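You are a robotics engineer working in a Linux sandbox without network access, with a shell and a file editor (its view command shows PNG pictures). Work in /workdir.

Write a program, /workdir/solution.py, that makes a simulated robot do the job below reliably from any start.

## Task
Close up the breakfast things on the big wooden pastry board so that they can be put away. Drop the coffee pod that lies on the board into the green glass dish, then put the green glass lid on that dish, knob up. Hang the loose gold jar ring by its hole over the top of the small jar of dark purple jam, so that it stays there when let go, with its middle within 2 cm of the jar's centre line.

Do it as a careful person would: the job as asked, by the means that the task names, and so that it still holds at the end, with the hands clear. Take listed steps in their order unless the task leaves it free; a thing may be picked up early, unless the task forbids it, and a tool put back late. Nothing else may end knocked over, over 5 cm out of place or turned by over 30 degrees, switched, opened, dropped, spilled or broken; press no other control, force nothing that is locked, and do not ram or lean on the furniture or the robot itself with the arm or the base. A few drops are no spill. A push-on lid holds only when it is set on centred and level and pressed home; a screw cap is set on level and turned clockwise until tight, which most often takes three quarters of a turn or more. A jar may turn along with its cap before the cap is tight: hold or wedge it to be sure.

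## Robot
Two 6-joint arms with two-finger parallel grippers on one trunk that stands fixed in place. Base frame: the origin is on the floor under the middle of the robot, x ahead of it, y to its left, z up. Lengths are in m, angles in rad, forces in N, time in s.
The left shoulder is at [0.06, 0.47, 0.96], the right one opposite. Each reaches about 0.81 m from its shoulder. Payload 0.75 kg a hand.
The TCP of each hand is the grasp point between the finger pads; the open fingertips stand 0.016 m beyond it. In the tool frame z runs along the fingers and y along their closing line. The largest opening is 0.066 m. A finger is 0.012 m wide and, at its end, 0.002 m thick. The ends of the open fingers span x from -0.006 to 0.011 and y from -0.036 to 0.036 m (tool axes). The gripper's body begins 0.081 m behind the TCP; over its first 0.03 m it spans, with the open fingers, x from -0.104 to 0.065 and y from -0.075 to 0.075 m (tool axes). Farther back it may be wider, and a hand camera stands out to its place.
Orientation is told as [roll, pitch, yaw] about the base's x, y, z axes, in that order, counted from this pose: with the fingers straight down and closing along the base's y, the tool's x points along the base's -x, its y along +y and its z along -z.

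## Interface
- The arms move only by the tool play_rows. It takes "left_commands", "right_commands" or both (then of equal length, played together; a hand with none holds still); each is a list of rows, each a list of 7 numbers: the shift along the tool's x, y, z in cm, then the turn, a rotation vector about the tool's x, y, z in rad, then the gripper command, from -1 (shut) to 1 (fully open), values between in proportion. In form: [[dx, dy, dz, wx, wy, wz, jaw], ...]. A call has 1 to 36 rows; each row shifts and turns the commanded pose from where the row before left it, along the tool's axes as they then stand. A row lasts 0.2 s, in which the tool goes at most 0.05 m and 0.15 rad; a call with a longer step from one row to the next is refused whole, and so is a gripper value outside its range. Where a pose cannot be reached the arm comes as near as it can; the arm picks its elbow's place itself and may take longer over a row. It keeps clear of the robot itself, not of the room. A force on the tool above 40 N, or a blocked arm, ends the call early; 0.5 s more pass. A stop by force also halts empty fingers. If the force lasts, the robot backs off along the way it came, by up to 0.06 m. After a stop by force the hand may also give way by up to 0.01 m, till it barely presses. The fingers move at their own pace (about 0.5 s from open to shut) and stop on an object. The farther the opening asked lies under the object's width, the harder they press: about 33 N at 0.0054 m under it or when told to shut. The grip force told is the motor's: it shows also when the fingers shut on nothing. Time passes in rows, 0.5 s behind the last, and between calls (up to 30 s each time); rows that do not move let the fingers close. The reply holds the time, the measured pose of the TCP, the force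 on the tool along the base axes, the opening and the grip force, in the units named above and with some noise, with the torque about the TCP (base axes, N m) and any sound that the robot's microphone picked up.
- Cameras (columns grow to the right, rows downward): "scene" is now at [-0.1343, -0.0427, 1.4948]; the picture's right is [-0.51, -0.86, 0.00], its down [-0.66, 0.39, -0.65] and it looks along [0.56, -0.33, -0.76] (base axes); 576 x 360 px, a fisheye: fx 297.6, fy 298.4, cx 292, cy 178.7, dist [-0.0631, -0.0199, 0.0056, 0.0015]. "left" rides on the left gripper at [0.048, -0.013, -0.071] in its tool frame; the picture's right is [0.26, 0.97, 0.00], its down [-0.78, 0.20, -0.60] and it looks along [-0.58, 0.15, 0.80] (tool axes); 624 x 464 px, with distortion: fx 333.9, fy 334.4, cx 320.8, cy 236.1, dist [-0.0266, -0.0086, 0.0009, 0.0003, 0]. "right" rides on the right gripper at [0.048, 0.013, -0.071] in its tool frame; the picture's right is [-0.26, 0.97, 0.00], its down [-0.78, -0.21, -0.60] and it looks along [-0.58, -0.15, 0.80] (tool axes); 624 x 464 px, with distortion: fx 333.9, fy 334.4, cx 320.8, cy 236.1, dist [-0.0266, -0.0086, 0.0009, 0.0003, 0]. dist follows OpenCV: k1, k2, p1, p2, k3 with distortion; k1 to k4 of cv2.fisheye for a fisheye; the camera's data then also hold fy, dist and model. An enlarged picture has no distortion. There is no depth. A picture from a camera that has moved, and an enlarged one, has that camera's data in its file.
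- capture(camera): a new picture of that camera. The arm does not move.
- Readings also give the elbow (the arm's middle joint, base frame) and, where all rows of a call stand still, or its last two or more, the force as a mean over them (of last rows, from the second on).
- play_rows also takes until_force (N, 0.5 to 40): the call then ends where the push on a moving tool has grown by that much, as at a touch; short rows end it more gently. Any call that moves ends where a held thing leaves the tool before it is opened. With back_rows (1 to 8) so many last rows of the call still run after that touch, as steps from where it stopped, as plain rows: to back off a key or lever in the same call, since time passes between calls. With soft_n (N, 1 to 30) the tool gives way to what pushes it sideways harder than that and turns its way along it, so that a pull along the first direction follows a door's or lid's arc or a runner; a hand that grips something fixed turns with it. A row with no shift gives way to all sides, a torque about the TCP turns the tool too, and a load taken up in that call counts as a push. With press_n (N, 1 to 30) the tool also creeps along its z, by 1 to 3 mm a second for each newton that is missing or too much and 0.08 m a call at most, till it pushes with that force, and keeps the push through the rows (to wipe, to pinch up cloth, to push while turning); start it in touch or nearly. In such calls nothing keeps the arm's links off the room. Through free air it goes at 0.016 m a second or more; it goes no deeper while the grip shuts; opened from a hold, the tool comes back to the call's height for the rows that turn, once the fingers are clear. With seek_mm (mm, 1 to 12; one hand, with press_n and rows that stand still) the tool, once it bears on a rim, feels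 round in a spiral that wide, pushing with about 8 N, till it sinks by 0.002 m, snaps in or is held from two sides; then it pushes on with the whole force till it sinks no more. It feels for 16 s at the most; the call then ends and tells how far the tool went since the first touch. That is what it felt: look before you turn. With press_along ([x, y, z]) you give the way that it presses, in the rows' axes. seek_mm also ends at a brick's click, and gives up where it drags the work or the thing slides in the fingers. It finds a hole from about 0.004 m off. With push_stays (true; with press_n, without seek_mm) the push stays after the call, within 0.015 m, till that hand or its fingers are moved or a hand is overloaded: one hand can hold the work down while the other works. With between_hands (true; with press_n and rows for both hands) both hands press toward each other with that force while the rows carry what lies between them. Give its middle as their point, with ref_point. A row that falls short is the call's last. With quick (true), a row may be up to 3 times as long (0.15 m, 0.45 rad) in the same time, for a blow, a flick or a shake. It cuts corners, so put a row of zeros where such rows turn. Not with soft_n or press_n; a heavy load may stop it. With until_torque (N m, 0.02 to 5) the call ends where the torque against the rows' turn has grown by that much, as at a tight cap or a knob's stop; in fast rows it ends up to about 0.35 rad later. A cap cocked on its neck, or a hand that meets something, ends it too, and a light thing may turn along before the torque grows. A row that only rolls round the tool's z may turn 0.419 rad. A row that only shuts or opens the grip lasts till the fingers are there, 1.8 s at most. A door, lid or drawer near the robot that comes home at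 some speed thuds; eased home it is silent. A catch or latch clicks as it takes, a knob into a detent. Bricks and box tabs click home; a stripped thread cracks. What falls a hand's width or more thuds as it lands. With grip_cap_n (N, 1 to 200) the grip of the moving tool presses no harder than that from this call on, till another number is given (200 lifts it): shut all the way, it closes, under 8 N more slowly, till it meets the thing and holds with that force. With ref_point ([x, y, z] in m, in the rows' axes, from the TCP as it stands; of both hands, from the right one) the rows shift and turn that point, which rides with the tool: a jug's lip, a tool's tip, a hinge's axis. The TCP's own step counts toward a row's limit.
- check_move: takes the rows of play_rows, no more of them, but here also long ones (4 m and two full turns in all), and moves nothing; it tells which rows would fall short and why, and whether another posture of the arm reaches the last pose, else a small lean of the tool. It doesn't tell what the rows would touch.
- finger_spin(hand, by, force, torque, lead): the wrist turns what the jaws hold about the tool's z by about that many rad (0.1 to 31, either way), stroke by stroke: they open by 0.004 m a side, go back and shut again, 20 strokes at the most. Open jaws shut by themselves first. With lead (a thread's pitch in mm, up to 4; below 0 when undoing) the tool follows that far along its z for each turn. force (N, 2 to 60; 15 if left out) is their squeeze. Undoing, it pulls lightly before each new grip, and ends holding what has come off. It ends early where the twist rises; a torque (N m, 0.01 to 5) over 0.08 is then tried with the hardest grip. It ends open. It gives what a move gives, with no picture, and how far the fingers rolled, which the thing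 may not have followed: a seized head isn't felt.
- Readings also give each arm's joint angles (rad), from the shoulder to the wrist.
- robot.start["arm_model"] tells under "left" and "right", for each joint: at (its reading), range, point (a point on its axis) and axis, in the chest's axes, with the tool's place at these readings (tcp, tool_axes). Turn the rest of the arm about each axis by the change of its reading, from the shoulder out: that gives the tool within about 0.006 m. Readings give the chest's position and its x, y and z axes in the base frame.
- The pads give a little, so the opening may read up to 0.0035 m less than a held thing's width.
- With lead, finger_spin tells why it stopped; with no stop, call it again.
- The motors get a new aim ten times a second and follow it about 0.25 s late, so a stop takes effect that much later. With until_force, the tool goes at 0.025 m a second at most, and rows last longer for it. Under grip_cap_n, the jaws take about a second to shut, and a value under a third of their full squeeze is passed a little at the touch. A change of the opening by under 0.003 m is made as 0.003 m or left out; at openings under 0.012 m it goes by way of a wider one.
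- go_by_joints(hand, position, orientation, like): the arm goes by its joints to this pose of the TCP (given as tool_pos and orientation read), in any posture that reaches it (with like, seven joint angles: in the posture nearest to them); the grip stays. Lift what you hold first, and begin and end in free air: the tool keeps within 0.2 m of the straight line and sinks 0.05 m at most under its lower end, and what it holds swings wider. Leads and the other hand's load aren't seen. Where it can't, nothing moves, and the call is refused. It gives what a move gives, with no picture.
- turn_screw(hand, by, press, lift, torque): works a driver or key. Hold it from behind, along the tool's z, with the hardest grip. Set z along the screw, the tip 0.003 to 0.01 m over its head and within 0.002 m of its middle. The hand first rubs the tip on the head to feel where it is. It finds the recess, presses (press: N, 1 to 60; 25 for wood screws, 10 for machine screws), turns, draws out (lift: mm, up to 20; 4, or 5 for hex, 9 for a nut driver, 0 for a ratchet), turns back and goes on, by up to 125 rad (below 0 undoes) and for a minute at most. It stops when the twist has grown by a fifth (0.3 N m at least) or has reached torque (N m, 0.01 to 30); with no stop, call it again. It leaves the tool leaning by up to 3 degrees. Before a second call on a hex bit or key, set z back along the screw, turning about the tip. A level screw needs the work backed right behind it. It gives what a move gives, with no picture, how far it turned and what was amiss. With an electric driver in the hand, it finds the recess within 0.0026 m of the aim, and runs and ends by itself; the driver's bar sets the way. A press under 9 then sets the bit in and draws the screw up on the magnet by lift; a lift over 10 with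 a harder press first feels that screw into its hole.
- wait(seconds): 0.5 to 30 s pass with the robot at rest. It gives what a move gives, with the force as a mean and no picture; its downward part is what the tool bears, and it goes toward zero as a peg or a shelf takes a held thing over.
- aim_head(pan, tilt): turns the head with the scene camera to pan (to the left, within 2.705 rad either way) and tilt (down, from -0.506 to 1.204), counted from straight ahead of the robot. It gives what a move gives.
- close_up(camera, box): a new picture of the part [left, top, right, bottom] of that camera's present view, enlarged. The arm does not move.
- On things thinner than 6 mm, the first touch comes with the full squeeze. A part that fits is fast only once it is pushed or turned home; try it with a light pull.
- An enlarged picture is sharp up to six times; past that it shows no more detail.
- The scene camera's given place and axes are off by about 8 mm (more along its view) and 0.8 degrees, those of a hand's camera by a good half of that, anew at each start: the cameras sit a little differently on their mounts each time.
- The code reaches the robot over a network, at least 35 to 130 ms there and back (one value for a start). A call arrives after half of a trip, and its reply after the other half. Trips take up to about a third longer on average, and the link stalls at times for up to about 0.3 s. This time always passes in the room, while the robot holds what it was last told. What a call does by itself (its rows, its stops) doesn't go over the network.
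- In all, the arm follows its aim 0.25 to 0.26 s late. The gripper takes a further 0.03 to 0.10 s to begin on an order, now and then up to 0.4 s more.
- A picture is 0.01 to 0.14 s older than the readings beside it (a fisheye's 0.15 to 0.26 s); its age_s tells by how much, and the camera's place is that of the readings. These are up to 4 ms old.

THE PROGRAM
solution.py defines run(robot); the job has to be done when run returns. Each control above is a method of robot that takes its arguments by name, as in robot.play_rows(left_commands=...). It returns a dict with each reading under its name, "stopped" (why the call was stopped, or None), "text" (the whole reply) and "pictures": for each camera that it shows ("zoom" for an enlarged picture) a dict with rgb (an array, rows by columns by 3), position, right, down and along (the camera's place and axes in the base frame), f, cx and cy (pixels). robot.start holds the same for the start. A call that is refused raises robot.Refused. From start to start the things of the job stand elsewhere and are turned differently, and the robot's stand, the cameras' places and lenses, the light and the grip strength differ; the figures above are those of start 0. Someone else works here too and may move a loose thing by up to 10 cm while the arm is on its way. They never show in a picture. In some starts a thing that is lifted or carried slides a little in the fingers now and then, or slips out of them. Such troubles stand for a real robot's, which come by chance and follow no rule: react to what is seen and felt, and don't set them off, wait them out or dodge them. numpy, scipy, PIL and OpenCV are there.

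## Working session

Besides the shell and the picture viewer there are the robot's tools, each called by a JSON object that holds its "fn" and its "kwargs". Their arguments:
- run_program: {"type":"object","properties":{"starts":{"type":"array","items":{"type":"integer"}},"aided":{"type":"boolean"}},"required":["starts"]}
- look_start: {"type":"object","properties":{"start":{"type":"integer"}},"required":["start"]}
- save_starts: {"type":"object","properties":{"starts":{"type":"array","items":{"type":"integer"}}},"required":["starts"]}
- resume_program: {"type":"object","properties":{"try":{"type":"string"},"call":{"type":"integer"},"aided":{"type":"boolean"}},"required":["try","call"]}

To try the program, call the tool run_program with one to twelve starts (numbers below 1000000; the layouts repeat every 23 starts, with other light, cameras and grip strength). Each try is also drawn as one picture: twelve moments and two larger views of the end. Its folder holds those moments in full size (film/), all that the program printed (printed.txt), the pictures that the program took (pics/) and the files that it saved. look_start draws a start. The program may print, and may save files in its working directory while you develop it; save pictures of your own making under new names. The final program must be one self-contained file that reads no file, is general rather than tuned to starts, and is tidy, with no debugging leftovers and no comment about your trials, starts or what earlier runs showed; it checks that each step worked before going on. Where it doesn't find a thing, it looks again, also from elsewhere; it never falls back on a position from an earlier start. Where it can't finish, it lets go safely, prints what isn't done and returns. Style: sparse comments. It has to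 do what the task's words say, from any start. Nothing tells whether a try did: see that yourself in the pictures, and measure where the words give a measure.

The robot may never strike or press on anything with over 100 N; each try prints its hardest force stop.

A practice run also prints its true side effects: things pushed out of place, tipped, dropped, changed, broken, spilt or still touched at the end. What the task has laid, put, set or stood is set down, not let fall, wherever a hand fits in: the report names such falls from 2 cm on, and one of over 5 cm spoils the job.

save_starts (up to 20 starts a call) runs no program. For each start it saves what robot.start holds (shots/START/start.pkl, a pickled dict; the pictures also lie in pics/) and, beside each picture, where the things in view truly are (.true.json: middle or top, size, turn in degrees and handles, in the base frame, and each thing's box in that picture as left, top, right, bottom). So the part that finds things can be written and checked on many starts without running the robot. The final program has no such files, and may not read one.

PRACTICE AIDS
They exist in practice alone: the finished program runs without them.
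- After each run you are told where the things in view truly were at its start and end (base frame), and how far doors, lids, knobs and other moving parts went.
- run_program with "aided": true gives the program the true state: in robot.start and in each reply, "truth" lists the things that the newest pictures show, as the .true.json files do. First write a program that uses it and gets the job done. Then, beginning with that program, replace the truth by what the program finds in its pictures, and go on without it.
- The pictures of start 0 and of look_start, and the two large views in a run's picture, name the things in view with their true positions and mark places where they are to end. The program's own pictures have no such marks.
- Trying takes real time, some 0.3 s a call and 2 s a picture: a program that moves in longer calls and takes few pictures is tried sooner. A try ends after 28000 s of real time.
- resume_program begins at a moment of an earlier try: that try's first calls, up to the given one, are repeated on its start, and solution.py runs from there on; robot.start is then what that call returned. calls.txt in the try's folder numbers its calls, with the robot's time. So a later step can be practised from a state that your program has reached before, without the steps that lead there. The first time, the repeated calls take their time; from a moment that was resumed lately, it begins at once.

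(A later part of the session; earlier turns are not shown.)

```bash
cd /workdir; cat src/30_arm.py src/40_hand.py
```

```text
JOINTS = [0, 1, 3, 4, 5, 6]
TOOL_DOWN = np.diag([-1.0, 1.0, -1.0])
OPEN = 0.066

Pose = namedtuple('Pose', 'pos rot')


class Setback(Exception):
    """A step did not go as planned and has to be begun again."""


def facing(tilt, heading):
    """Tool axes with the fingers tilted forward from straight down, closing along a level line."""
    return Rotation.from_euler('xyz', [0, -tilt, heading]).as_matrix() @ TOOL_DOWN


def difference(start, end):
    return np.append(end.pos - start.pos, rotvec(end.rot @ start.rot.T))


def between(start, end, stride, swing=0.1):
    """Poses along the straight way from start (left out) to end."""
    gap = difference(start, end)
    count = int(max(np.linalg.norm(gap[:3]) / stride, np.linalg.norm(gap[3:]) / swing)) + 1
    return [Pose(start.pos + t * gap[:3], turn(t * gap[3:]) @ start.rot) for t in np.arange(1, count + 1) / count]


class Arm:
    """One arm. Its joints stick, so each is commanded ahead of its goal by a lead that is learnt while moving."""

    def __init__(self, robot, side):
        self.robot, self.side = robot, side
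        self.model = {k: np.array(v) for k, v in robot.start['arm_model'][side].items()}
        self.chest = np.array(robot.start['chest position'])
        self.shoulder = self.chest + self.model['point'][1]
        self.learnt = np.zeros((2, 6))
        self.lean = np.eye(3)
        self.opening = OPEN
        self.read(robot.start)
        self.aim = self.reading

    @property
    def pose(self):
        """The reading, turned by the lean that the hand's camera has shown it to have."""
        return Pose(self.reading.pos, self.lean @ self.reading.rot)

    def read(self, reply):
        rot = Rotation.from_euler('xyz', reply[self.side + '_orientation']).as_matrix() @ TOOL_DOWN
        self.reading = Pose(np.array(reply[self.side + '_tool_pos']), rot)
        self.joints = np.array(reply[self.side + '_joint angles'])[JOINTS]
        self.width = reply[self.side + '_gripper_width']
        self.squeeze = reply[self.side + '_finger_force']
        if reply['stopped']:
            self.aim = self.reading
            raise Setback(f'the {self.side} arm was stopped: {reply["stopped"]}')

    def forward(self, joints):
        rot, pos, axes, pivots = np.eye(3), self.chest, [], []
        for j, angle in zip(JOINTS, joints):
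            axis, point = self.model['axis'][j], self.model['point'][j]
            axes.append(rot @ axis)
            pivots.append(rot @ point + pos)
            rot = rot @ turn(axis * (angle - self.model['at'][j]))
            pos = pivots[-1] - rot @ point
        pose = Pose(rot @ self.model['tcp'] + pos, rot @ self.model['tool_axes'].T)
        return pose, np.hstack([np.cross(axes, pose.pos - pivots), axes]).T

    def inverse(self, pose, joints, fine=False):
        """The joints for a pose. A fine move leaves the shoulder, which sticks most, and lets the tool's pitch give."""
        weights, free = np.array([[30, 30, 30, 1, 1, 1], [1, 0, 1, 1, 1, 1]]) if fine else np.ones((2, 6))
        for _ in range(30):
            reached, jacobian = self.forward(joints)
            jacobian, gap = jacobian * np.outer(weights, free), difference(reached, pose) * weights
            step = np.linalg.solve(jacobian.T @ jacobian + 1e-5 * np.eye(6), jacobian.T @ gap)
            joints = joints + step / max(1, np.abs(step).max() / 0.3)
            if np.abs(step).max() < 1e-4:
                break
        return joints

    def wrist(self, pose):
        return pose.pos - 0.2 * pose.rot[:, 2] - self.shoulder

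    def leads(self, pose):
        """Lead of each joint when it turns up (first row) and down."""
        shoulder = -0.04 - 0.122 * (np.hypot(*self.wrist(pose)[:2]) - 0.45)
        return self.learnt + [[0.004, 0, 0.003, 0.003, 0.008, 0.005],
                              [-0.003, min(shoulder, -0.01), -0.022, -0.007, -0.008, -0.005]]

    def play(self, poses, **options):
        rows, jaw = [], float(np.clip(2 * self.opening / OPEN - 1, -1, 1))
        for goal in poses:
            for pose in between(self.aim, goal, 0.045, 0.14):
                shift, spin = difference(self.aim, pose).reshape(2, 3) @ self.aim.rot
                rows.append([*(100 * shift).tolist(), *spin.tolist(), jaw])
                self.aim = pose
        for first in range(0, len(rows), 36):
            self.read(self.robot.play_rows(**{self.side + '_commands': rows[first:first + 36]}, **options))

    def glide(self, poses, stride=0.02, learn=True, fine=False):
        """Goes straight from pose to pose."""
        poses = [Pose(pose.pos, self.lean.T @ pose.rot) for pose in poses]
        slip = difference(self.forward(self.joints)[0], self.reading)

        def solve(pose, joints, fine=False):
            return self.inverse(Pose(pose.pos - slip[:3], turn(-slip[3:]) @ pose.rot), joints, fine)

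        joints = anchor = self.joints
        lead = solve(self.aim, joints) - joints
        if fine:
            lead[1] = max(lead[1], [0.7, 0.3] @ self.leads(self.pose)[:, 1])
        way, aims = np.zeros(6), []
        for start, end in zip([self.reading] + poses, poses):
            for pose in between(start, end, stride):
                joints = solve(pose, joints, fine)
                moving = np.abs(joints - anchor) > [0.0006, 0.0006, 0.001, 0.0015, 0.0015, 0.003]
                way, anchor = np.where(moving, np.sign(joints - anchor), way), np.where(moving, joints, anchor)
                lead = np.select([way > 0, way < 0], self.leads(pose), lead)
                aim = self.forward(joints + lead)[0]
                aims.append(Pose(aim.pos + slip[:3], turn(slip[3:]) @ aim.rot))
        self.play(aims + aims[-1:])
        if learn:
            surplus = solve(self.aim, self.joints) - self.joints - self.leads(self.pose)
            self.learnt = np.clip(self.learnt + 0.7 * surplus * [way > 0, way < 0], -0.04, 0.04)

    def settle(self, pose, tolerance=0.0012, stride=0.01, fine=False):
        for _ in range(5):
            self.glide([pose], stride, fine=fine)
            gap = difference(self.pose, pose)
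            if np.linalg.norm(gap[:3]) < tolerance and np.linalg.norm(gap[3:]) < 0.03:
                break

    def swing(self, pose):
        """Goes by the joints through free air; this also makes the commanded pose known again."""
        orientation = Rotation.from_matrix(pose.rot @ TOOL_DOWN).as_euler('xyz')
        self.aim = pose
        self.read(self.robot.go_by_joints(hand=self.side, position=pose.pos.tolist(), orientation=orientation.tolist()))

    def grip(self, opening, **options):
        self.opening = opening
        self.play([self.aim], **options)


# Cross-sections (z, x from, x to, thickness) of a finger and boxes (x, y, z ranges) of the gripper, in mm.
FINGER = [(16, -2, 8, 1.4), (-14, -7.4, 14.6, 13.3), (-50, -30, 30, 25), (-80, -30, 30, 25)]
BODY = [(-22, 30, -75, 75, -105, -80), (-35, 35, -35, 35, -200, -105), (-125, -30, -22, 22, -140, -90)]
CAMERA = {'left': (40, 66, -28, -2, -100, -69), 'right': (40, 66, 2, 28, -100, -69)}
MOUNTS = np.array([(x, y, z) for x, y in lattice(0.012, 0.012, 0.0012) for z in np.arange(-7, 8) * 0.0018])
BLEND = np.array([[1, 0], [2 / 3, 1 / 3], [1 / 3, 2 / 3], [0, 1]])
FILLING = np.kron(np.kron(BLEND, BLEND), BLEND)


def placed(points, pose):
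    return points @ pose.rot.T + pose.pos


def backed(pose, distance):
    return Pose(pose.pos - distance * pose.rot[:, 2], pose.rot)


def raised(pose, height):
    return Pose(pose.pos + height * UP, pose.rot)


def moved(pose, shift):
    return Pose(pose.pos + shift, pose.rot)


def in_tool(thing, pose):
    return thing._replace(foot=(thing.foot - pose.pos) @ pose.rot, axis=thing.axis @ pose.rot)


def finger_blocks(opening):
    return [np.array([(x, side * (500 * opening + y), z) for z, *xs, thick in ends for x in xs for y in (0, thick)]) / 1000
            for ends in zip(FINGER, FINGER[1:]) for side in (-1, 1)]


class Hand(Arm):
    """An arm with its gripper and camera. bias is its frame's shift from that of the scene camera."""

    def __init__(self, robot, side):
        super().__init__(robot, side)
        self.home = Pose(np.array([0.3, self.shoulder[1], 1.16]), facing(0, 0))
        self.bias, self.doubt = np.zeros(3), np.eye(3) * 0.012 ** 2
        self.mount, self.mount_scores = np.zeros(3), []
        self.held = self.wide = None

    def blocks(self, opening):
        boxes = [np.array([(x, y, z) for x in b[:2] for y in b[2:4] for z in b[4:]]) / 1000
                 for b in BODY + [CAMERA[self.side]]]
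        return finger_blocks(opening) + boxes

    def cloud(self, opening):
        return np.vstack([FILLING @ block for block in self.blocks(opening)])

    def scene_covers(self):
        return [placed(block, self.pose) - self.bias for block in self.blocks(self.width)]

    def finger_covers(self):
        return [placed(block, self.pose) for block in finger_blocks(self.width)[:4]]

    def tie(self, bias, sight, depth_error):
        """Takes in a measure of the bias that is sharp across a line of sight and less so along it."""
        noise = np.eye(3) * 0.001 ** 2 + np.outer(unit(sight), unit(sight)) * depth_error ** 2
        gain = self.doubt @ np.linalg.inv(self.doubt + noise)
        self.bias = self.bias + gain @ (bias - self.bias)
        self.doubt = self.doubt - gain @ self.doubt + np.eye(3) * 0.001 ** 2

    def holds(self):
        return bool(self.held) and GRIPS[self.held.kind].widths[0] <= self.width <= GRIPS[self.held.kind].widths[1]

    def load(self):
        return self.held._replace(foot=placed(self.held.foot, self.pose), axis=self.pose.rot @ self.held.axis)

    def weigh_mounts(self, view):
        """Scores the camera's possible offsets on its mount by how well the fingertips' outline fits."""
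        rows = []
        for block in finger_blocks(self.width)[:2]:
            sight = Sight(view.eye, placed(block.mean(0), self.reading))
            rows.append(sight.edges(sight.border(placed(block, self.reading)), 80, np.zeros(3)))
        rows = np.vstack(rows)
        tips = Edges(*np.split(rows[(rows[:, :3] - self.reading.pos) @ self.reading.rot[:, 2] > -0.012], 3, axis=1))
        contrasts = view.contrasts(tips, MOUNTS @ self.reading.rot.T, 0.0008)
        self.mount_scores.append(np.tanh(np.linalg.norm(contrasts * [4, 4, 2.5], axis=-1)).mean(1))
        weights = np.exp(80 * np.mean(self.mount_scores, axis=0) - 0.5 * np.sum((MOUNTS / 0.004) ** 2, axis=1))
        weights *= np.linalg.norm(MOUNTS - MOUNTS[np.argmax(weights)], axis=1) < 0.004
        self.mount = weights @ MOUNTS / weights.sum()

    def look(self):
        self.wide = View(self.robot.capture(camera=self.side)['pictures'][self.side])
        if self.held is None and self.width > 0.05:
            self.weigh_mounts(self.wide)
        return self.corrected(self.wide)

    def corrected(self, view):
        view.eye = self.pose.pos + self.lean @ (view.eye - self.pose.pos) - self.pose.rot @ self.mount
        view.axes = view.axes @ self.lean.T
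        return view

    def zoom(self, spot, radius):
        """An enlarged view of a spot in the last look, in the scene camera's frame."""
        box = self.wide.box(spot + self.bias, radius)
        view = self.corrected(View(self.robot.close_up(camera=self.side, box=box)['pictures']['zoom']))
        view.eye = view.eye - self.bias
        return view

    def straighten(self, upright):
        """Corrects the lean by a thing that is known to stand upright, and gives that thing's corrected place."""
        fix = turn(np.cross(upright.axis, UP))
        self.lean = fix @ self.lean
        centre = self.pose.pos + fix @ (middle(upright) - self.pose.pos)
        return upright._replace(foot=centre - UP * HEIGHT[upright.kind] / 2, axis=UP)
```

```bash
cd /workdir; cat src/50_board.py src/55_plan.py
```

```text
WORKSPACE = np.array([0.52, 0.0, 0.93])
RESTING = (0.02, 0.02, 0.0002, 0.005)
HEAD_AIMS = [(0.0, 0.75), (0.3, 0.6), (-0.3, 0.9)]
SURE = {'dish': 0.55, 'lid': 0.38, 'pod': 0.48, 'ring': 0.56, 'jar': 0.52, 'ramekin': 0.38}

# What the gripper keeps clear of: tubes (inner radius, outer radius, top) in mm.
TUBES = {
    'dish': [(62, 74, 66), (50, 74, 30), (-99, 74, 10)],
    'lid': [(-99, 71, 16), (-99, 66, 32), (-99, 53, 45), (-99, 33, 53), (-99, 14, 98)],
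    'pod': [(-99, 25, 46)],
    'jar': [(-99, 35, 72), (-99, 31, 92)],
    'ring': [(29, 36, 16)],
    'ramekin': [(-99, 43, 46)],
}


def apart(a, b):
    return np.linalg.norm((middle(a) - middle(b))[:2])


def freedom(thing):
    """How far the fit of a thing at rest may go from the guess."""
    return RESTING if abs(thing.axis[2]) > 0.999 else (0.02, 0.02, 0.001, 0.1)


def convincing(view, thing):
    """Whether a fit is good enough; a jar also has to be dark below its band, which a ring is not."""
    if thing.kind == 'jar':
        edges = outline(thing, view.eye)
        jam = Edges(*(e[edges.points[:, 2] < thing.foot[2] + 0.06] for e in edges))
        if np.tanh(view.contrasts(jam, np.zeros((1, 3)), 0.007) @ DARK).mean() < 0.35:
            return False
    return thing.score > SURE[thing.kind]


class Board:
    """What the scene camera knows of the things, in its own frame."""

    def __init__(self, robot):
        self.robot = robot
        self.things = {}
        self.level = WORKSPACE[2]
        self.wide = None

    def aim(self, pan, tilt):
        self.robot.aim_head(pan=pan, tilt=tilt)
        self.robot.wait(seconds=0.5)
        self.wide = View(self.robot.capture(camera='scene')['pictures']['scene'])

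    def zoom(self, spot, radius):
        return View(self.robot.close_up(camera='scene', box=self.wide.box(spot, radius))['pictures']['zoom'])

    def candidates(self, view, guess, give):
        """Likely places of a thing, best first, leaving out those where another thing is known to be."""
        others = [t for t in self.things.values() if t.kind != guess.kind]
        found = [view.refine(c, give) for c in view.search_level(guess, (0.24, 0.4), count=5)]
        free = [f for f in found if all(apart(f, t) > 0.7 * (RADIUS[f.kind] + RADIUS[t.kind]) for t in others)]
        return sorted(free, key=lambda f: -f.score)

    def survey(self):
        """Finds the things on the board, and its height from their sizes in the pictures."""
        views = {}
        overview = self.zoom(WORKSPACE, 0.4)
        for kind in SHAPES:
            if kind in self.things:
                continue
            for guess in self.candidates(overview, Thing(kind, WORKSPACE), (0.02, 0.02, 0.01, 0.005))[:3]:
                views[kind] = self.zoom(middle(guess), 0.1)
                thing = views[kind].track(guess, 0.01, (0.03, 0.03, 0.03, 0.005))
                if convincing(views[kind], thing):
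                    self.things[kind] = thing
                    break
        heights = [t.foot[2] for t in self.things.values() if t.kind != 'dish']
        self.level = np.median(heights or [self.level])
        for kind in views.keys() & self.things.keys():
            ray = self.things[kind].foot - views[kind].eye
            foot = views[kind].eye + ray * (self.level - views[kind].eye[2]) / ray[2]
            self.things[kind] = views[kind].refine(Thing(kind, foot), RESTING)

    def hiding(self, thing, eye, but=None):
        """The solids of the things that may stand between an eye and a thing."""
        def distance(t):
            return np.linalg.norm((middle(t) - eye)[:2])

        return [cloud for other in self.things.values() for cloud in solids(other)
                if other.kind not in (thing.kind, but) and distance(other) < distance(thing) + 0.03]

    def confirm(self, guess):
        view = self.zoom(middle(guess), 0.1)
        thing = view.refine(guess, freedom(guess), self.hiding(guess, view.eye))
        if convincing(view, thing):
            self.things[thing.kind] = thing
        return self.things.get(thing.kind) is thing

    def search(self, view, kind):
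        """Likely places of a thing anywhere on the board, in any way that it can lie."""
        lying = [unit(np.append(a, 0.16)) for a in CIRCLE[::4]]
        centre = np.append(WORKSPACE[:2], self.level + HEIGHT[kind] / 2)
        guesses = [centred(kind, centre, axis) for axis in [UP] + ([-UP] + lying if kind == 'pod' else [])]
        return sorted((f for g in guesses for f in self.candidates(view, g, freedom(g))), key=lambda f: -f.score)

    def find(self, kind):
        """Looks for a thing where it was, then all over the board."""
        if kind in self.things and self.confirm(self.things[kind]):
            return True
        return any(map(self.confirm, self.search(self.zoom(WORKSPACE, 0.4), kind)[:4]))

    def expect(self, kind, covers):
        """Makes sure that a thing has not been moved, as far as it can be seen past the covers."""
        thing = self.things[kind]
        covers = covers + self.hiding(thing, self.wide.eye)
        if len(outline(thing, self.wide.eye, covers).points) > 32:
            seen = self.zoom(middle(thing), 0.1).refine(thing, freedom(thing), covers)
            if seen.score < 0.5 * SURE[kind] or apart(seen, thing) > 0.005:
                raise Setback(f'the {kind} has been moved')

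    def pod_share(self, dish):
        """The share of the dish's opening that is both redder and paler than its green glass."""
        disc = np.pad(np.linspace(0.05, 1, 15)[:, None, None] ** 0.5 * 0.06 * CIRCLE, ((0, 0), (0, 0), (0, 1)))
        colours = self.zoom(middle(dish), 0.1).sample(dish.foot + HEIGHT['dish'] * UP + disc, 0.003)
        excess = (colours - np.median(colours, axis=(0, 1))) @ np.transpose([[-1, 0, 1], [-1, 1, 0]])
        return np.mean(excess.min(-1) > 0.5)

    def lid_over(self, dish):
        """The lid as it lies on the dish, or None."""
        guess = Thing('lid', dish.foot + HEIGHT['dish'] * UP)
        view = self.zoom(middle(guess), 0.1)
        lid = view.track(guess, 0.02, (0.02, 0.02, 0.002, 0.1), solids(dish))
        return lid if lid.score > SURE['lid'] else None

    def top_colours(self, jar):
        centre = jar.foot + 0.084 * UP
        disc = np.linspace(0.05, 1, 15)[:, None, None] ** 0.5 * 0.026 * CIRCLE @ across(unit(centre - self.wide.eye))
        return self.zoom(centre, 0.1).sample(centre + disc, 0.0015)

    def ring_over(self, jar):
        """The ring as it hangs on the jar, or None. The more it leans, the lower and farther aside it hangs."""
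        view, covers = self.zoom(top(jar), 0.1), [solid(jar, 'band')]
        leans = [np.append(lean, 0) for lean in lattice(0.7, 0.7, 0.175) if np.linalg.norm(lean) < 0.8]
        guesses = [centred('ring', top(jar) + 0.008 * UP + 0.013 * (lean - np.linalg.norm(lean) * UP),
                           turn(np.cross(UP, lean)) @ UP) for lean in leans]
        shifts = lattice(0.004, 0.004, 0.002) @ across(unit(top(jar) - view.eye))
        ring = view.best_shifts(guesses, shifts, 0.002, covers, 1)[0]
        ring = view.refine(ring, (0.002, 0.002, 0.002, 0.05), covers, (3, 2, 2))
        return ring if ring.score > 0.35 else None

    def gaps(self, points, without=()):
        """The least distance of the points from the board and from each thing."""
        gaps = {'board': points[:, 2].min() - self.level}
        for kind, thing in self.things.items():
            if kind not in without:
                inner, outer, height = np.array(TUBES[kind]).T[..., None] / 1000
                radial = np.hypot(*(points[:, :2] - middle(thing)[:2]).T)
                beside = np.maximum(radial - outer, inner - radial)
                above = points[:, 2] - middle(thing)[2] + HEIGHT[kind] / 2 - height
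                corner = (beside > 0) & (above > 0)
                gaps[kind] = np.where(corner, np.hypot(beside, above), np.maximum(beside, above)).min()
        return gaps


REACH = 0.575
TILTS = np.radians(np.arange(25, 77, 3))
SWERVES = np.arange(-8, 9) * 0.12

# The TCP's height above a thing's foot and its shift aside, the openings before and after, and a good hold.
Grip = namedtuple('Grip', 'height aside opening release force widths')
GRIPS = {
    'pod': Grip(0.034, 0.0, OPEN, 0.058, 12, (0.034, 0.056)),
    'lid': Grip(0.074, 0.0, OPEN, 0.05, 200, (0.014, 0.030)),
    'ring': Grip(0.023, 0.032, 0.028, 0.016, 200, (0.0008, 0.010)),
}


def cheapest(options, extra, purpose):
    """The option with the least sum of its own cost and the extra cost, which is dear to work out."""
    best, choice = np.inf, None
    for cost, option in sorted(options, key=lambda o: o[0]):
        if cost >= best:
            break
        total = cost + extra(option)
        if total < best:
            best, choice = total, option
    if choice is None:
        raise Setback(f'there is no room to {purpose}')
    return choice


def crowding(gap, least, ample):
    return np.inf if gap < least else 6 * max(0, (ample - gap) / (ample - least)) ** 2


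def hidden_share(thing, eye, covers):
    return 1 - len(outline(thing, eye, covers).points) / len(outline(thing, eye).points)


def stances(hand, spot):
    """Tool axes from which a hand can work at a spot, each with its tilt and a cost for turning aside."""
    straight = np.arctan2(*(spot - hand.shoulder)[1::-1])
    return [(tilt, 1.5 * swerve ** 2, facing(tilt, straight + swerve)) for tilt in TILTS for swerve in SWERVES]


def strain(hand, pose):
    """Cost of a pose near the end of the arm's reach or with a nearly straight wrist."""
    wrist = hand.wrist(moved(pose, hand.bias))
    distance = np.linalg.norm(wrist)
    if not 0.25 < distance < 0.6:
        return np.inf
    forearm = turn(unit(np.cross(UP, wrist)) * np.arccos(distance / 0.606)) @ wrist / distance
    bend = np.arccos(forearm @ pose.rot[:, 2])
    stretch = max(0, (distance - 0.545) / 0.025) ** 2 + max(0, (distance - REACH) / 0.003) ** 2
    return stretch + 30 * max(0, 0.45 - bend) ** 2


def within_reach(hand, pose):
    wrist = hand.wrist(pose)
    excess = np.hypot(*wrist[:2]) - np.sqrt(max(REACH ** 2 - wrist[2] ** 2, 0))
    return Pose(pose.pos - max(excess, 0) * unit(wrist * [1, 1, 0]), pose.rot)


def ahead(rot):
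    return unit(rot[:, 2] * [1, 1, 0])


def grasp_pose(thing, rot, side):
    grip = GRIPS[thing.kind]
    rise = (grip.height - HEIGHT[thing.kind] / 2) * thing.axis * thing.axis[2]
    return Pose(middle(thing) + rise + side * grip.aside * rot[:, 1], rot)


def bringing(held, centre, rot):
    """The pose that puts the middle of a held thing at a spot."""
    return Pose(centre - rot @ middle(held), rot)


def choose_grasp(board, hands, thing, goal, stiffness):
    """The hand, tool axes and side for taking a thing to a goal; stiffness is the cost of tilting it on the way."""
    grip, options = GRIPS[thing.kind], []
    for hand in hands:
        for side in (1, -1) if grip.aside else (1,):
            onward = dict.fromkeys(TILTS, np.inf)
            for tilt, cost, rot in stances(hand, goal):
                there = grasp_pose(centred(thing.kind, goal, UP), rot, side)
                onward[tilt] = min(onward[tilt], cost + strain(hand, there))
            for tilt, cost, rot in stances(hand, thing.foot):
                cost += strain(hand, raised(grasp_pose(thing, rot, side), 0.015)) + 8 * (tilt - 0.6) ** 2
                cost += min(c + stiffness * (t - tilt) ** 2 for t, c in onward.items())
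                cost += 30 * (thing.axis @ rot[:, 1] * (thing.axis @ np.cross(UP, rot[:, 1]))) ** 2
                options.append((cost + (side * hand.shoulder[1] < 0 < grip.aside), (hand, rot, side)))

    def closeness(option):
        hand, rot, side = option
        pose, cloud = grasp_pose(thing, rot, side), hand.cloud(grip.opening)
        gaps = board.gaps(np.vstack([placed(cloud, backed(pose, d)) for d in (0, 0.02, 0.045, 0.075)]))
        own = min(gaps.pop('board'), gaps.pop(thing.kind))
        return crowding(own, 0.0, 0.004) + crowding(min(gaps.values(), default=1), 0.002, 0.018)

    return cheapest(options, closeness, f'take the {thing.kind}')


def choose_delivery(board, hand, held, spots, stiffness, hover, without=()):
    """The spot, out of (cost, spot) pairs, and the tool axes for letting a held thing go."""
    options = []
    for _, cost, rot in stances(hand, spots[0][1]):
        cost += stiffness * np.sum((rot @ held.axis - UP) ** 2)
        options += [(cost + price + strain(hand, raised(bringing(held, spot, rot), 0.01)), (spot, rot))
                    for price, spot in spots]
    cloud = hand.cloud(GRIPS[held.kind].release)

    def closeness(option):
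        pose = bringing(held, *option)
        cost = crowding(min(board.gaps(placed(cloud, pose), without).values()), 0.004, 0.012)
        if cost < np.inf:
            load = centred(held.kind, option[0] + hover * UP, pose.rot @ held.axis)
            covers = [placed(block, raised(pose, hover)) for block in hand.blocks(GRIPS[held.kind].widths[0])]
            cost += 10 * hidden_share(load, board.wide.eye, covers) ** 2
        return cost

    spot, rot = cheapest(options, closeness, f'let go of the {held.kind}')
    if stiffness > 50:
        lean, side = np.cross(rot @ held.axis, UP), np.cross(UP, ahead(rot))
        rot = turn(lean @ ahead(rot) * ahead(rot) + np.clip(lean @ side, -0.027, 0.027) * side) @ rot
    return spot, rot


def choose_post(board, hand, thing):
    """A pose from which a hand's camera sees a thing past the others, square to the scene camera's view."""
    options, spot, cloud = [], top(thing), hand.cloud(OPEN)
    for x, y in lattice(0.21, 0.06, 0.03) + [spot[0] - 0.06, spot[1] + 0.34 * np.sign(hand.shoulder[1])]:
        for z in (1.11, 1.14, 1.17):
            pose = Pose(np.array([x, y, z]), facing(0.8, np.arctan2(spot[1] - y, spot[0] - x)))
            slant = unit(spot - pose.pos) @ unit(spot - board.wide.eye)
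            options.append((strain(hand, pose) + 4 * slant ** 2, pose))

    def hindrance(pose):
        eye = placed(hand.blocks(OPEN)[-1].mean(0), pose)
        covers = [cover + margin for cover in board.hiding(thing, eye) for margin in ([0.01, 0, 0], [-0.01, 0, 0])]
        ring = Thing('ring', spot - 0.01 * UP)
        return 10 * hidden_share(ring, eye, covers) + crowding(min(board.gaps(placed(cloud, pose)).values()), 0.02, 0.04)

    return cheapest(options, hindrance, f'watch the {thing.kind}')
```

```bash
cd /workdir; cat src/60_job.py
```

```text
ATTEMPTS = 6


class Job:
    def __init__(self, robot):
        self.robot = robot
        self.board = Board(robot)
        self.hands = [Hand(robot, 'left'), Hand(robot, 'right')]
        self.placed = set()
        self.origin = self.bare_jar = None

    def prepare(self):
        for hand in self.hands:
            hand.swing(hand.home)
            hand.grip(OPEN)
            hand.look()
        for pan, tilt in HEAD_AIMS:
            self.board.aim(pan, tilt)
            self.board.survey()
            if len(self.board.things) == len(SHAPES):
                break

    def need(self, *kinds):
        """Finds some things, and sees whether the others that are loose on the board have been moved."""
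        for kind in self.board.things.keys() - self.placed - set(kinds):
            self.board.find(kind)
        for kind in kinds:
            if not (self.board.find(kind) or any(self.look_out(hand, kind) for hand in self.hands)):
                raise Setback(f'the {kind} was not found')
        return [self.board.things[kind] for kind in kinds]

    def look_out(self, hand, kind):
        """Looks for a thing from the side of the board, with a hand's camera."""
        side = np.sign(hand.shoulder[1])
        hand.glide([Pose(np.array([0.45, 0.35 * side, 1.15]), facing(0.3, -side))], 0.03)
        view = hand.look()
        hand.glide([hand.home], 0.03)
        view.eye = view.eye - hand.bias
        for guess in self.board.search(view, kind)[:3]:
            if convincing(view, guess):
                self.board.things[kind] = guess
                return True
        return False

    def travel(self, hand, goal):
        """Goes up, across and down, as low as is clear of the things."""
        cloud = np.vstack([hand.cloud(hand.width)] + (solids(hand.held) if hand.held else []))
        start, goal = hand.pose, within_reach(hand, goal)
        for height in np.arange(min(start.pos[2], goal.pos[2]), 1.25, 0.01):
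            ends = [within_reach(hand, raised(p, max(0, height - p.pos[2]))) for p in (start, goal)]
            if all(min(self.board.gaps(placed(cloud, p) - hand.bias).values()) > 0.015
                   for p in between(*ends, 0.015)):
                break
        hand.doubt = hand.doubt + np.eye(3) * min(0.03 * np.linalg.norm(goal.pos - start.pos), 0.008) ** 2
        hand.glide(ends, 0.025)
        hand.settle(goal, 0.003)

    def retreat(self, hand):
        """Puts back what a hand still holds and takes it home."""
        if hand.holds():
            self.travel(hand, raised(self.origin, 0.015))
            self.set_down(hand, self.origin, 0.003)
        if hand.held:
            self.let_go(hand)
        hand.glide([backed(raised(hand.pose, 0.025), 0.025)], 0.006)
        hand.glide([within_reach(hand, raised(hand.pose, hand.home.pos[2] - hand.pose.pos[2])), hand.home], 0.03)
        hand.swing(hand.home)
        hand.grip(OPEN)

    def sight(self, hand, guess, spread):
        """Finds a thing with the hand's camera and ties the hand's frame to it."""
        view = hand.look()
        thing = view.track(guess, spread, (0.015, 0.015, 0.015, 0.04 if spread > 0.02 else 0.01), hand.finger_covers())
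        if thing.score < 0.75 * SURE[guess.kind]:
            raise Setback(f'the {guess.kind} is not where it was')
        if guess.axis[2] > 0.99:
            thing = hand.straighten(thing)
        hand.tie(middle(thing) - middle(self.board.things[thing.kind]), middle(thing) - view.eye, 0.002)
        return thing

    def pick(self, thing, goal, stiffness):
        """Takes up a thing so that it can be brought to a goal, and gives the hand."""
        grip = GRIPS[thing.kind]
        hand, rot, side = choose_grasp(self.board, self.hands, thing, goal, stiffness)
        self.travel(hand, moved(backed(grasp_pose(thing, rot, side), 0.075), hand.bias))
        self.board.expect(thing.kind, hand.scene_covers())
        thing = self.sight(hand, shifted(thing, hand.bias), 0.03)
        hand.grip(grip.opening)
        for distance in (0.04, 0.015):
            hand.settle(backed(grasp_pose(thing, rot, side), distance), 0.002)
            thing = self.sight(hand, thing, 0.009)
        hand.settle(grasp_pose(thing, rot, side))
        hand.grip(0.0, grip_cap_n=grip.force)
        if thing.kind == 'ring' and hand.width > 0.0035:
            # The thin wall sits askew between the pads; a little farther back it turns flat against them.
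            hand.grip(grip.opening)
            thing = shifted(thing, -0.01 * ahead(rot))
            hand.settle(grasp_pose(thing, rot, side))
            hand.grip(0.0)
        hand.held, self.origin = in_tool(thing, hand.pose), hand.pose
        if not hand.holds():
            raise Setback(f'the fingers missed the {thing.kind}')
        taken = self.board.things.pop(thing.kind)
        nearest = min(self.board.things.values(), key=lambda t: apart(t, taken) - RADIUS[t.kind])
        away = unit((taken.foot - nearest.foot) * [1, 1, 0])
        hand.glide([moved(hand.pose, 0.02 * UP + 0.005 * away)], 0.005)
        self.check_hold(hand)
        return hand

    def check_hold(self, hand):
        """Makes sure that the load is still in the fingers, and notes how it sits there."""
        load = hand.load()
        if not hand.holds():
            raise Setback(f'the {load.kind} slipped out of the fingers')
        seen = hand.look().track(load, 0.009, (0.005, 0.005, 0.005, 0.1), hand.finger_covers())
        if seen.score > 0.75 * SURE[load.kind]:
            hand.held = in_tool(seen, hand.pose)

    def watch(self, hand, thing):
        """Turns a free hand's camera on a thing from the side, and ties the hand's frame to the thing's top."""
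        self.travel(hand, choose_post(self.board, hand, thing))
        hand.look()
        view = hand.zoom(top(thing), 0.16)
        covers = self.board.hiding(thing, view.eye)
        shifts = lattice(0.05, 0.05, 0.002) @ across(unit(top(thing) - view.eye))
        hand.bias = hand.bias + view.best_shifts([thing], shifts, 0.003, covers, 1)[0].foot - thing.foot
        for _ in range(2):
            seen = hand.zoom(top(thing), 0.1).track(thing, 0.006, (0.015, 0.015, 0.015, 0.04), covers)
            if seen.score < 0.85 * SURE[thing.kind]:
                raise Setback(f'the {thing.kind} cannot be seen from the side')
            hand.bias = top(hand.straighten(shifted(seen, hand.bias))) - top(thing)

    def spot_load(self, hand, camera, spread):
        """Ties the hand's frame to the scene camera's by the load, as another camera sees it."""
        guess = shifted(hand.load(), -hand.bias)
        view = camera.zoom(middle(guess), 0.1)
        covers = hand.scene_covers() + (self.board.hiding(guess, view.eye, 'jar') if guess.kind == 'ring' else [])
        seen = view.track(guess, spread, (spread, spread, spread, 0.07), covers)
        if seen.score > 0.85 * SURE[guess.kind]:
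            hand.tie(middle(hand.load()) - middle(seen), middle(seen) - view.eye, 0.0025 / seen.score ** 2)
        return seen

    def bring(self, hand, target, spots, stiffness, hover, without=()):
        """Carries the load to just above the best of some spots on a target, and gives the pose that puts it there."""
        for _ in range(3):
            held = hand.held
            spot, rot = choose_delivery(self.board, hand, held, spots, stiffness, hover, without)
            self.travel(hand, bringing(held, spot + hand.bias + hover * UP, rot))
            self.check_hold(hand)
            if held.axis @ hand.held.axis > np.cos(0.07):
                break
        self.spot_load(hand, self.board, 0.015)
        self.board.expect(target, hand.scene_covers() + solids(shifted(hand.load(), -hand.bias)))
        return bringing(hand.held, spot + hand.bias, rot)

    def set_down(self, hand, pose, press):
        hand.settle(raised(pose, 0.007))
        hand.glide([raised(pose, -press)], 0.003, learn=False)

    def let_go(self, hand):
        kind, hand.held = hand.held.kind, None
        hand.grip(GRIPS[kind].release, grip_cap_n=200)

    def pod_into_dish(self):
        dish, pod = self.need('dish', 'pod')
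        lowest = dish.foot + (0.012 + HEIGHT['pod'] / 2) * UP
        stiffness = 20 * (pod.axis[2] > 0.9)
        hand = self.pick(pod, lowest + 0.035 * UP, stiffness)
        back = unit((hand.shoulder - dish.foot) * [1, 1, 0])
        spots = [(250 * drop + 30 * near, lowest + drop * UP + near * back)
                 for drop in np.arange(10) * 0.004 for near in (0, 0.012, 0.024)]
        hand.settle(self.bring(hand, 'dish', spots, stiffness, 0.04), 0.003)
        self.let_go(hand)

    def lid_onto_dish(self):
        dish, lid = self.need('dish', 'lid')
        spot = dish.foot + (HEIGHT['dish'] + HEIGHT['lid'] / 2) * UP
        hand = self.pick(lid, spot + 0.015 * UP, 300)
        self.set_down(hand, self.bring(hand, 'dish', [(0, spot)], 300, 0.02), 0.007)
        self.let_go(hand)

    def ring_onto_jar(self):
        """The ring's hole barely takes the jar's top, so the free hand watches from the side as well."""
        jar, ring = self.need('jar', 'ring')
        self.bare_jar = self.board.top_colours(jar)
        spot = top(jar) + HEIGHT['ring'] / 2 * UP
        hand = self.pick(ring, spot + 0.04 * UP, 150)
        free = next(other for other in self.hands if other is not hand)
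        cameras = [self.board, free] if self.tried(lambda: self.watch(free, jar)) else [self.board]
        rot = self.bring(hand, 'jar', [(0, spot)], 300, 0.035, ['jar']).rot
        if (rot @ hand.held.axis)[2] < np.cos(0.25):
            raise Setback('the ring sits askew in the fingers')
        self.spot_load(hand, cameras[-1], 0.012)
        self.seat(hand, top(jar), rot, cameras)
        self.let_go(hand)

    def seat(self, hand, spot, level, cameras):
        """Hooks the ring's free side over the jar's edge, draws it against the jar and lowers it level."""
        free_side = np.sign(hand.held.foot[1]) * level[:, 1]
        tipped = turn(0.2 * np.cross(UP, free_side)) @ level
        lean = tipped @ hand.held.axis * [1, 1, 0]

        def at(rot, aside, height):
            return Pose(spot + hand.bias + aside * unit(lean) + height * UP - rot @ hand.held.foot, rot)

        hand.settle(at(tipped, 0.004, 0.007 + RADIUS['ring'] * np.linalg.norm(lean)))
        for stage in ([(tipped, 0.004, 0.001)], [(tipped, -0.002, -0.002)], [(level, -0.003, -0.006)], []):
            for camera in cameras:
                self.spot_load(hand, camera, 0.005)
            if stage:
                hand.glide([at(*s) for s in stage], 0.002, learn=False)

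    def pod_is_in(self):
        return self.board.pod_share(*self.need('dish')) > 0.06

    def lid_is_on(self):
        dish = self.board.things['dish']
        lid = self.board.lid_over(dish)
        if lid:
            self.board.things['lid'] = lid
        return bool(lid) and apart(lid, dish) < 0.008 and lid.axis[2] > np.cos(0.12)

    def ring_is_on(self):
        if self.bare_jar is None or 'ring' in self.board.things:
            return False
        jar = self.board.things['jar']
        change = self.board.top_colours(jar) - self.bare_jar
        self.covered = np.mean(np.linalg.norm(change - np.median(change, axis=(0, 1)), axis=-1) > 0.25)
        ring = self.board.ring_over(jar)
        return self.covered > 0.12 and bool(ring) and apart(ring, jar) < 0.02

    def tried(self, action):
        """Does an action and gives its result; after a setback it says so and gives False."""
        try:
            return action() is not False
        except (Setback, self.robot.Refused) as setback:
            print(f'Setback: {setback}')
            return False

    def see_through(self, kind, step, check):
        for _ in range(ATTEMPTS):
            self.tried(step)
            for hand in self.hands:
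                for _ in range(3):
                    if np.linalg.norm(hand.pose.pos - hand.home.pos) > 0.04:
                        self.tried(lambda: self.retreat(hand))
            if self.tried(lambda: bool(check())):
                self.placed |= {kind, 'dish'} if kind == 'lid' else {kind}
                return True
        return False


def run(robot):
    job = Job(robot)
    steps = [('pod', job.pod_into_dish, job.pod_is_in),
             ('lid', job.lid_onto_dish, job.lid_is_on),
             ('ring', job.ring_onto_jar, job.ring_is_on)]
    job.tried(job.prepare)
    while steps and job.see_through(*steps[0]):
        steps.pop(0)
    print('Not done: ' + ', '.join(step.__name__.replace('_', ' ') for _, step, _ in steps) if steps else 'Done.')
```

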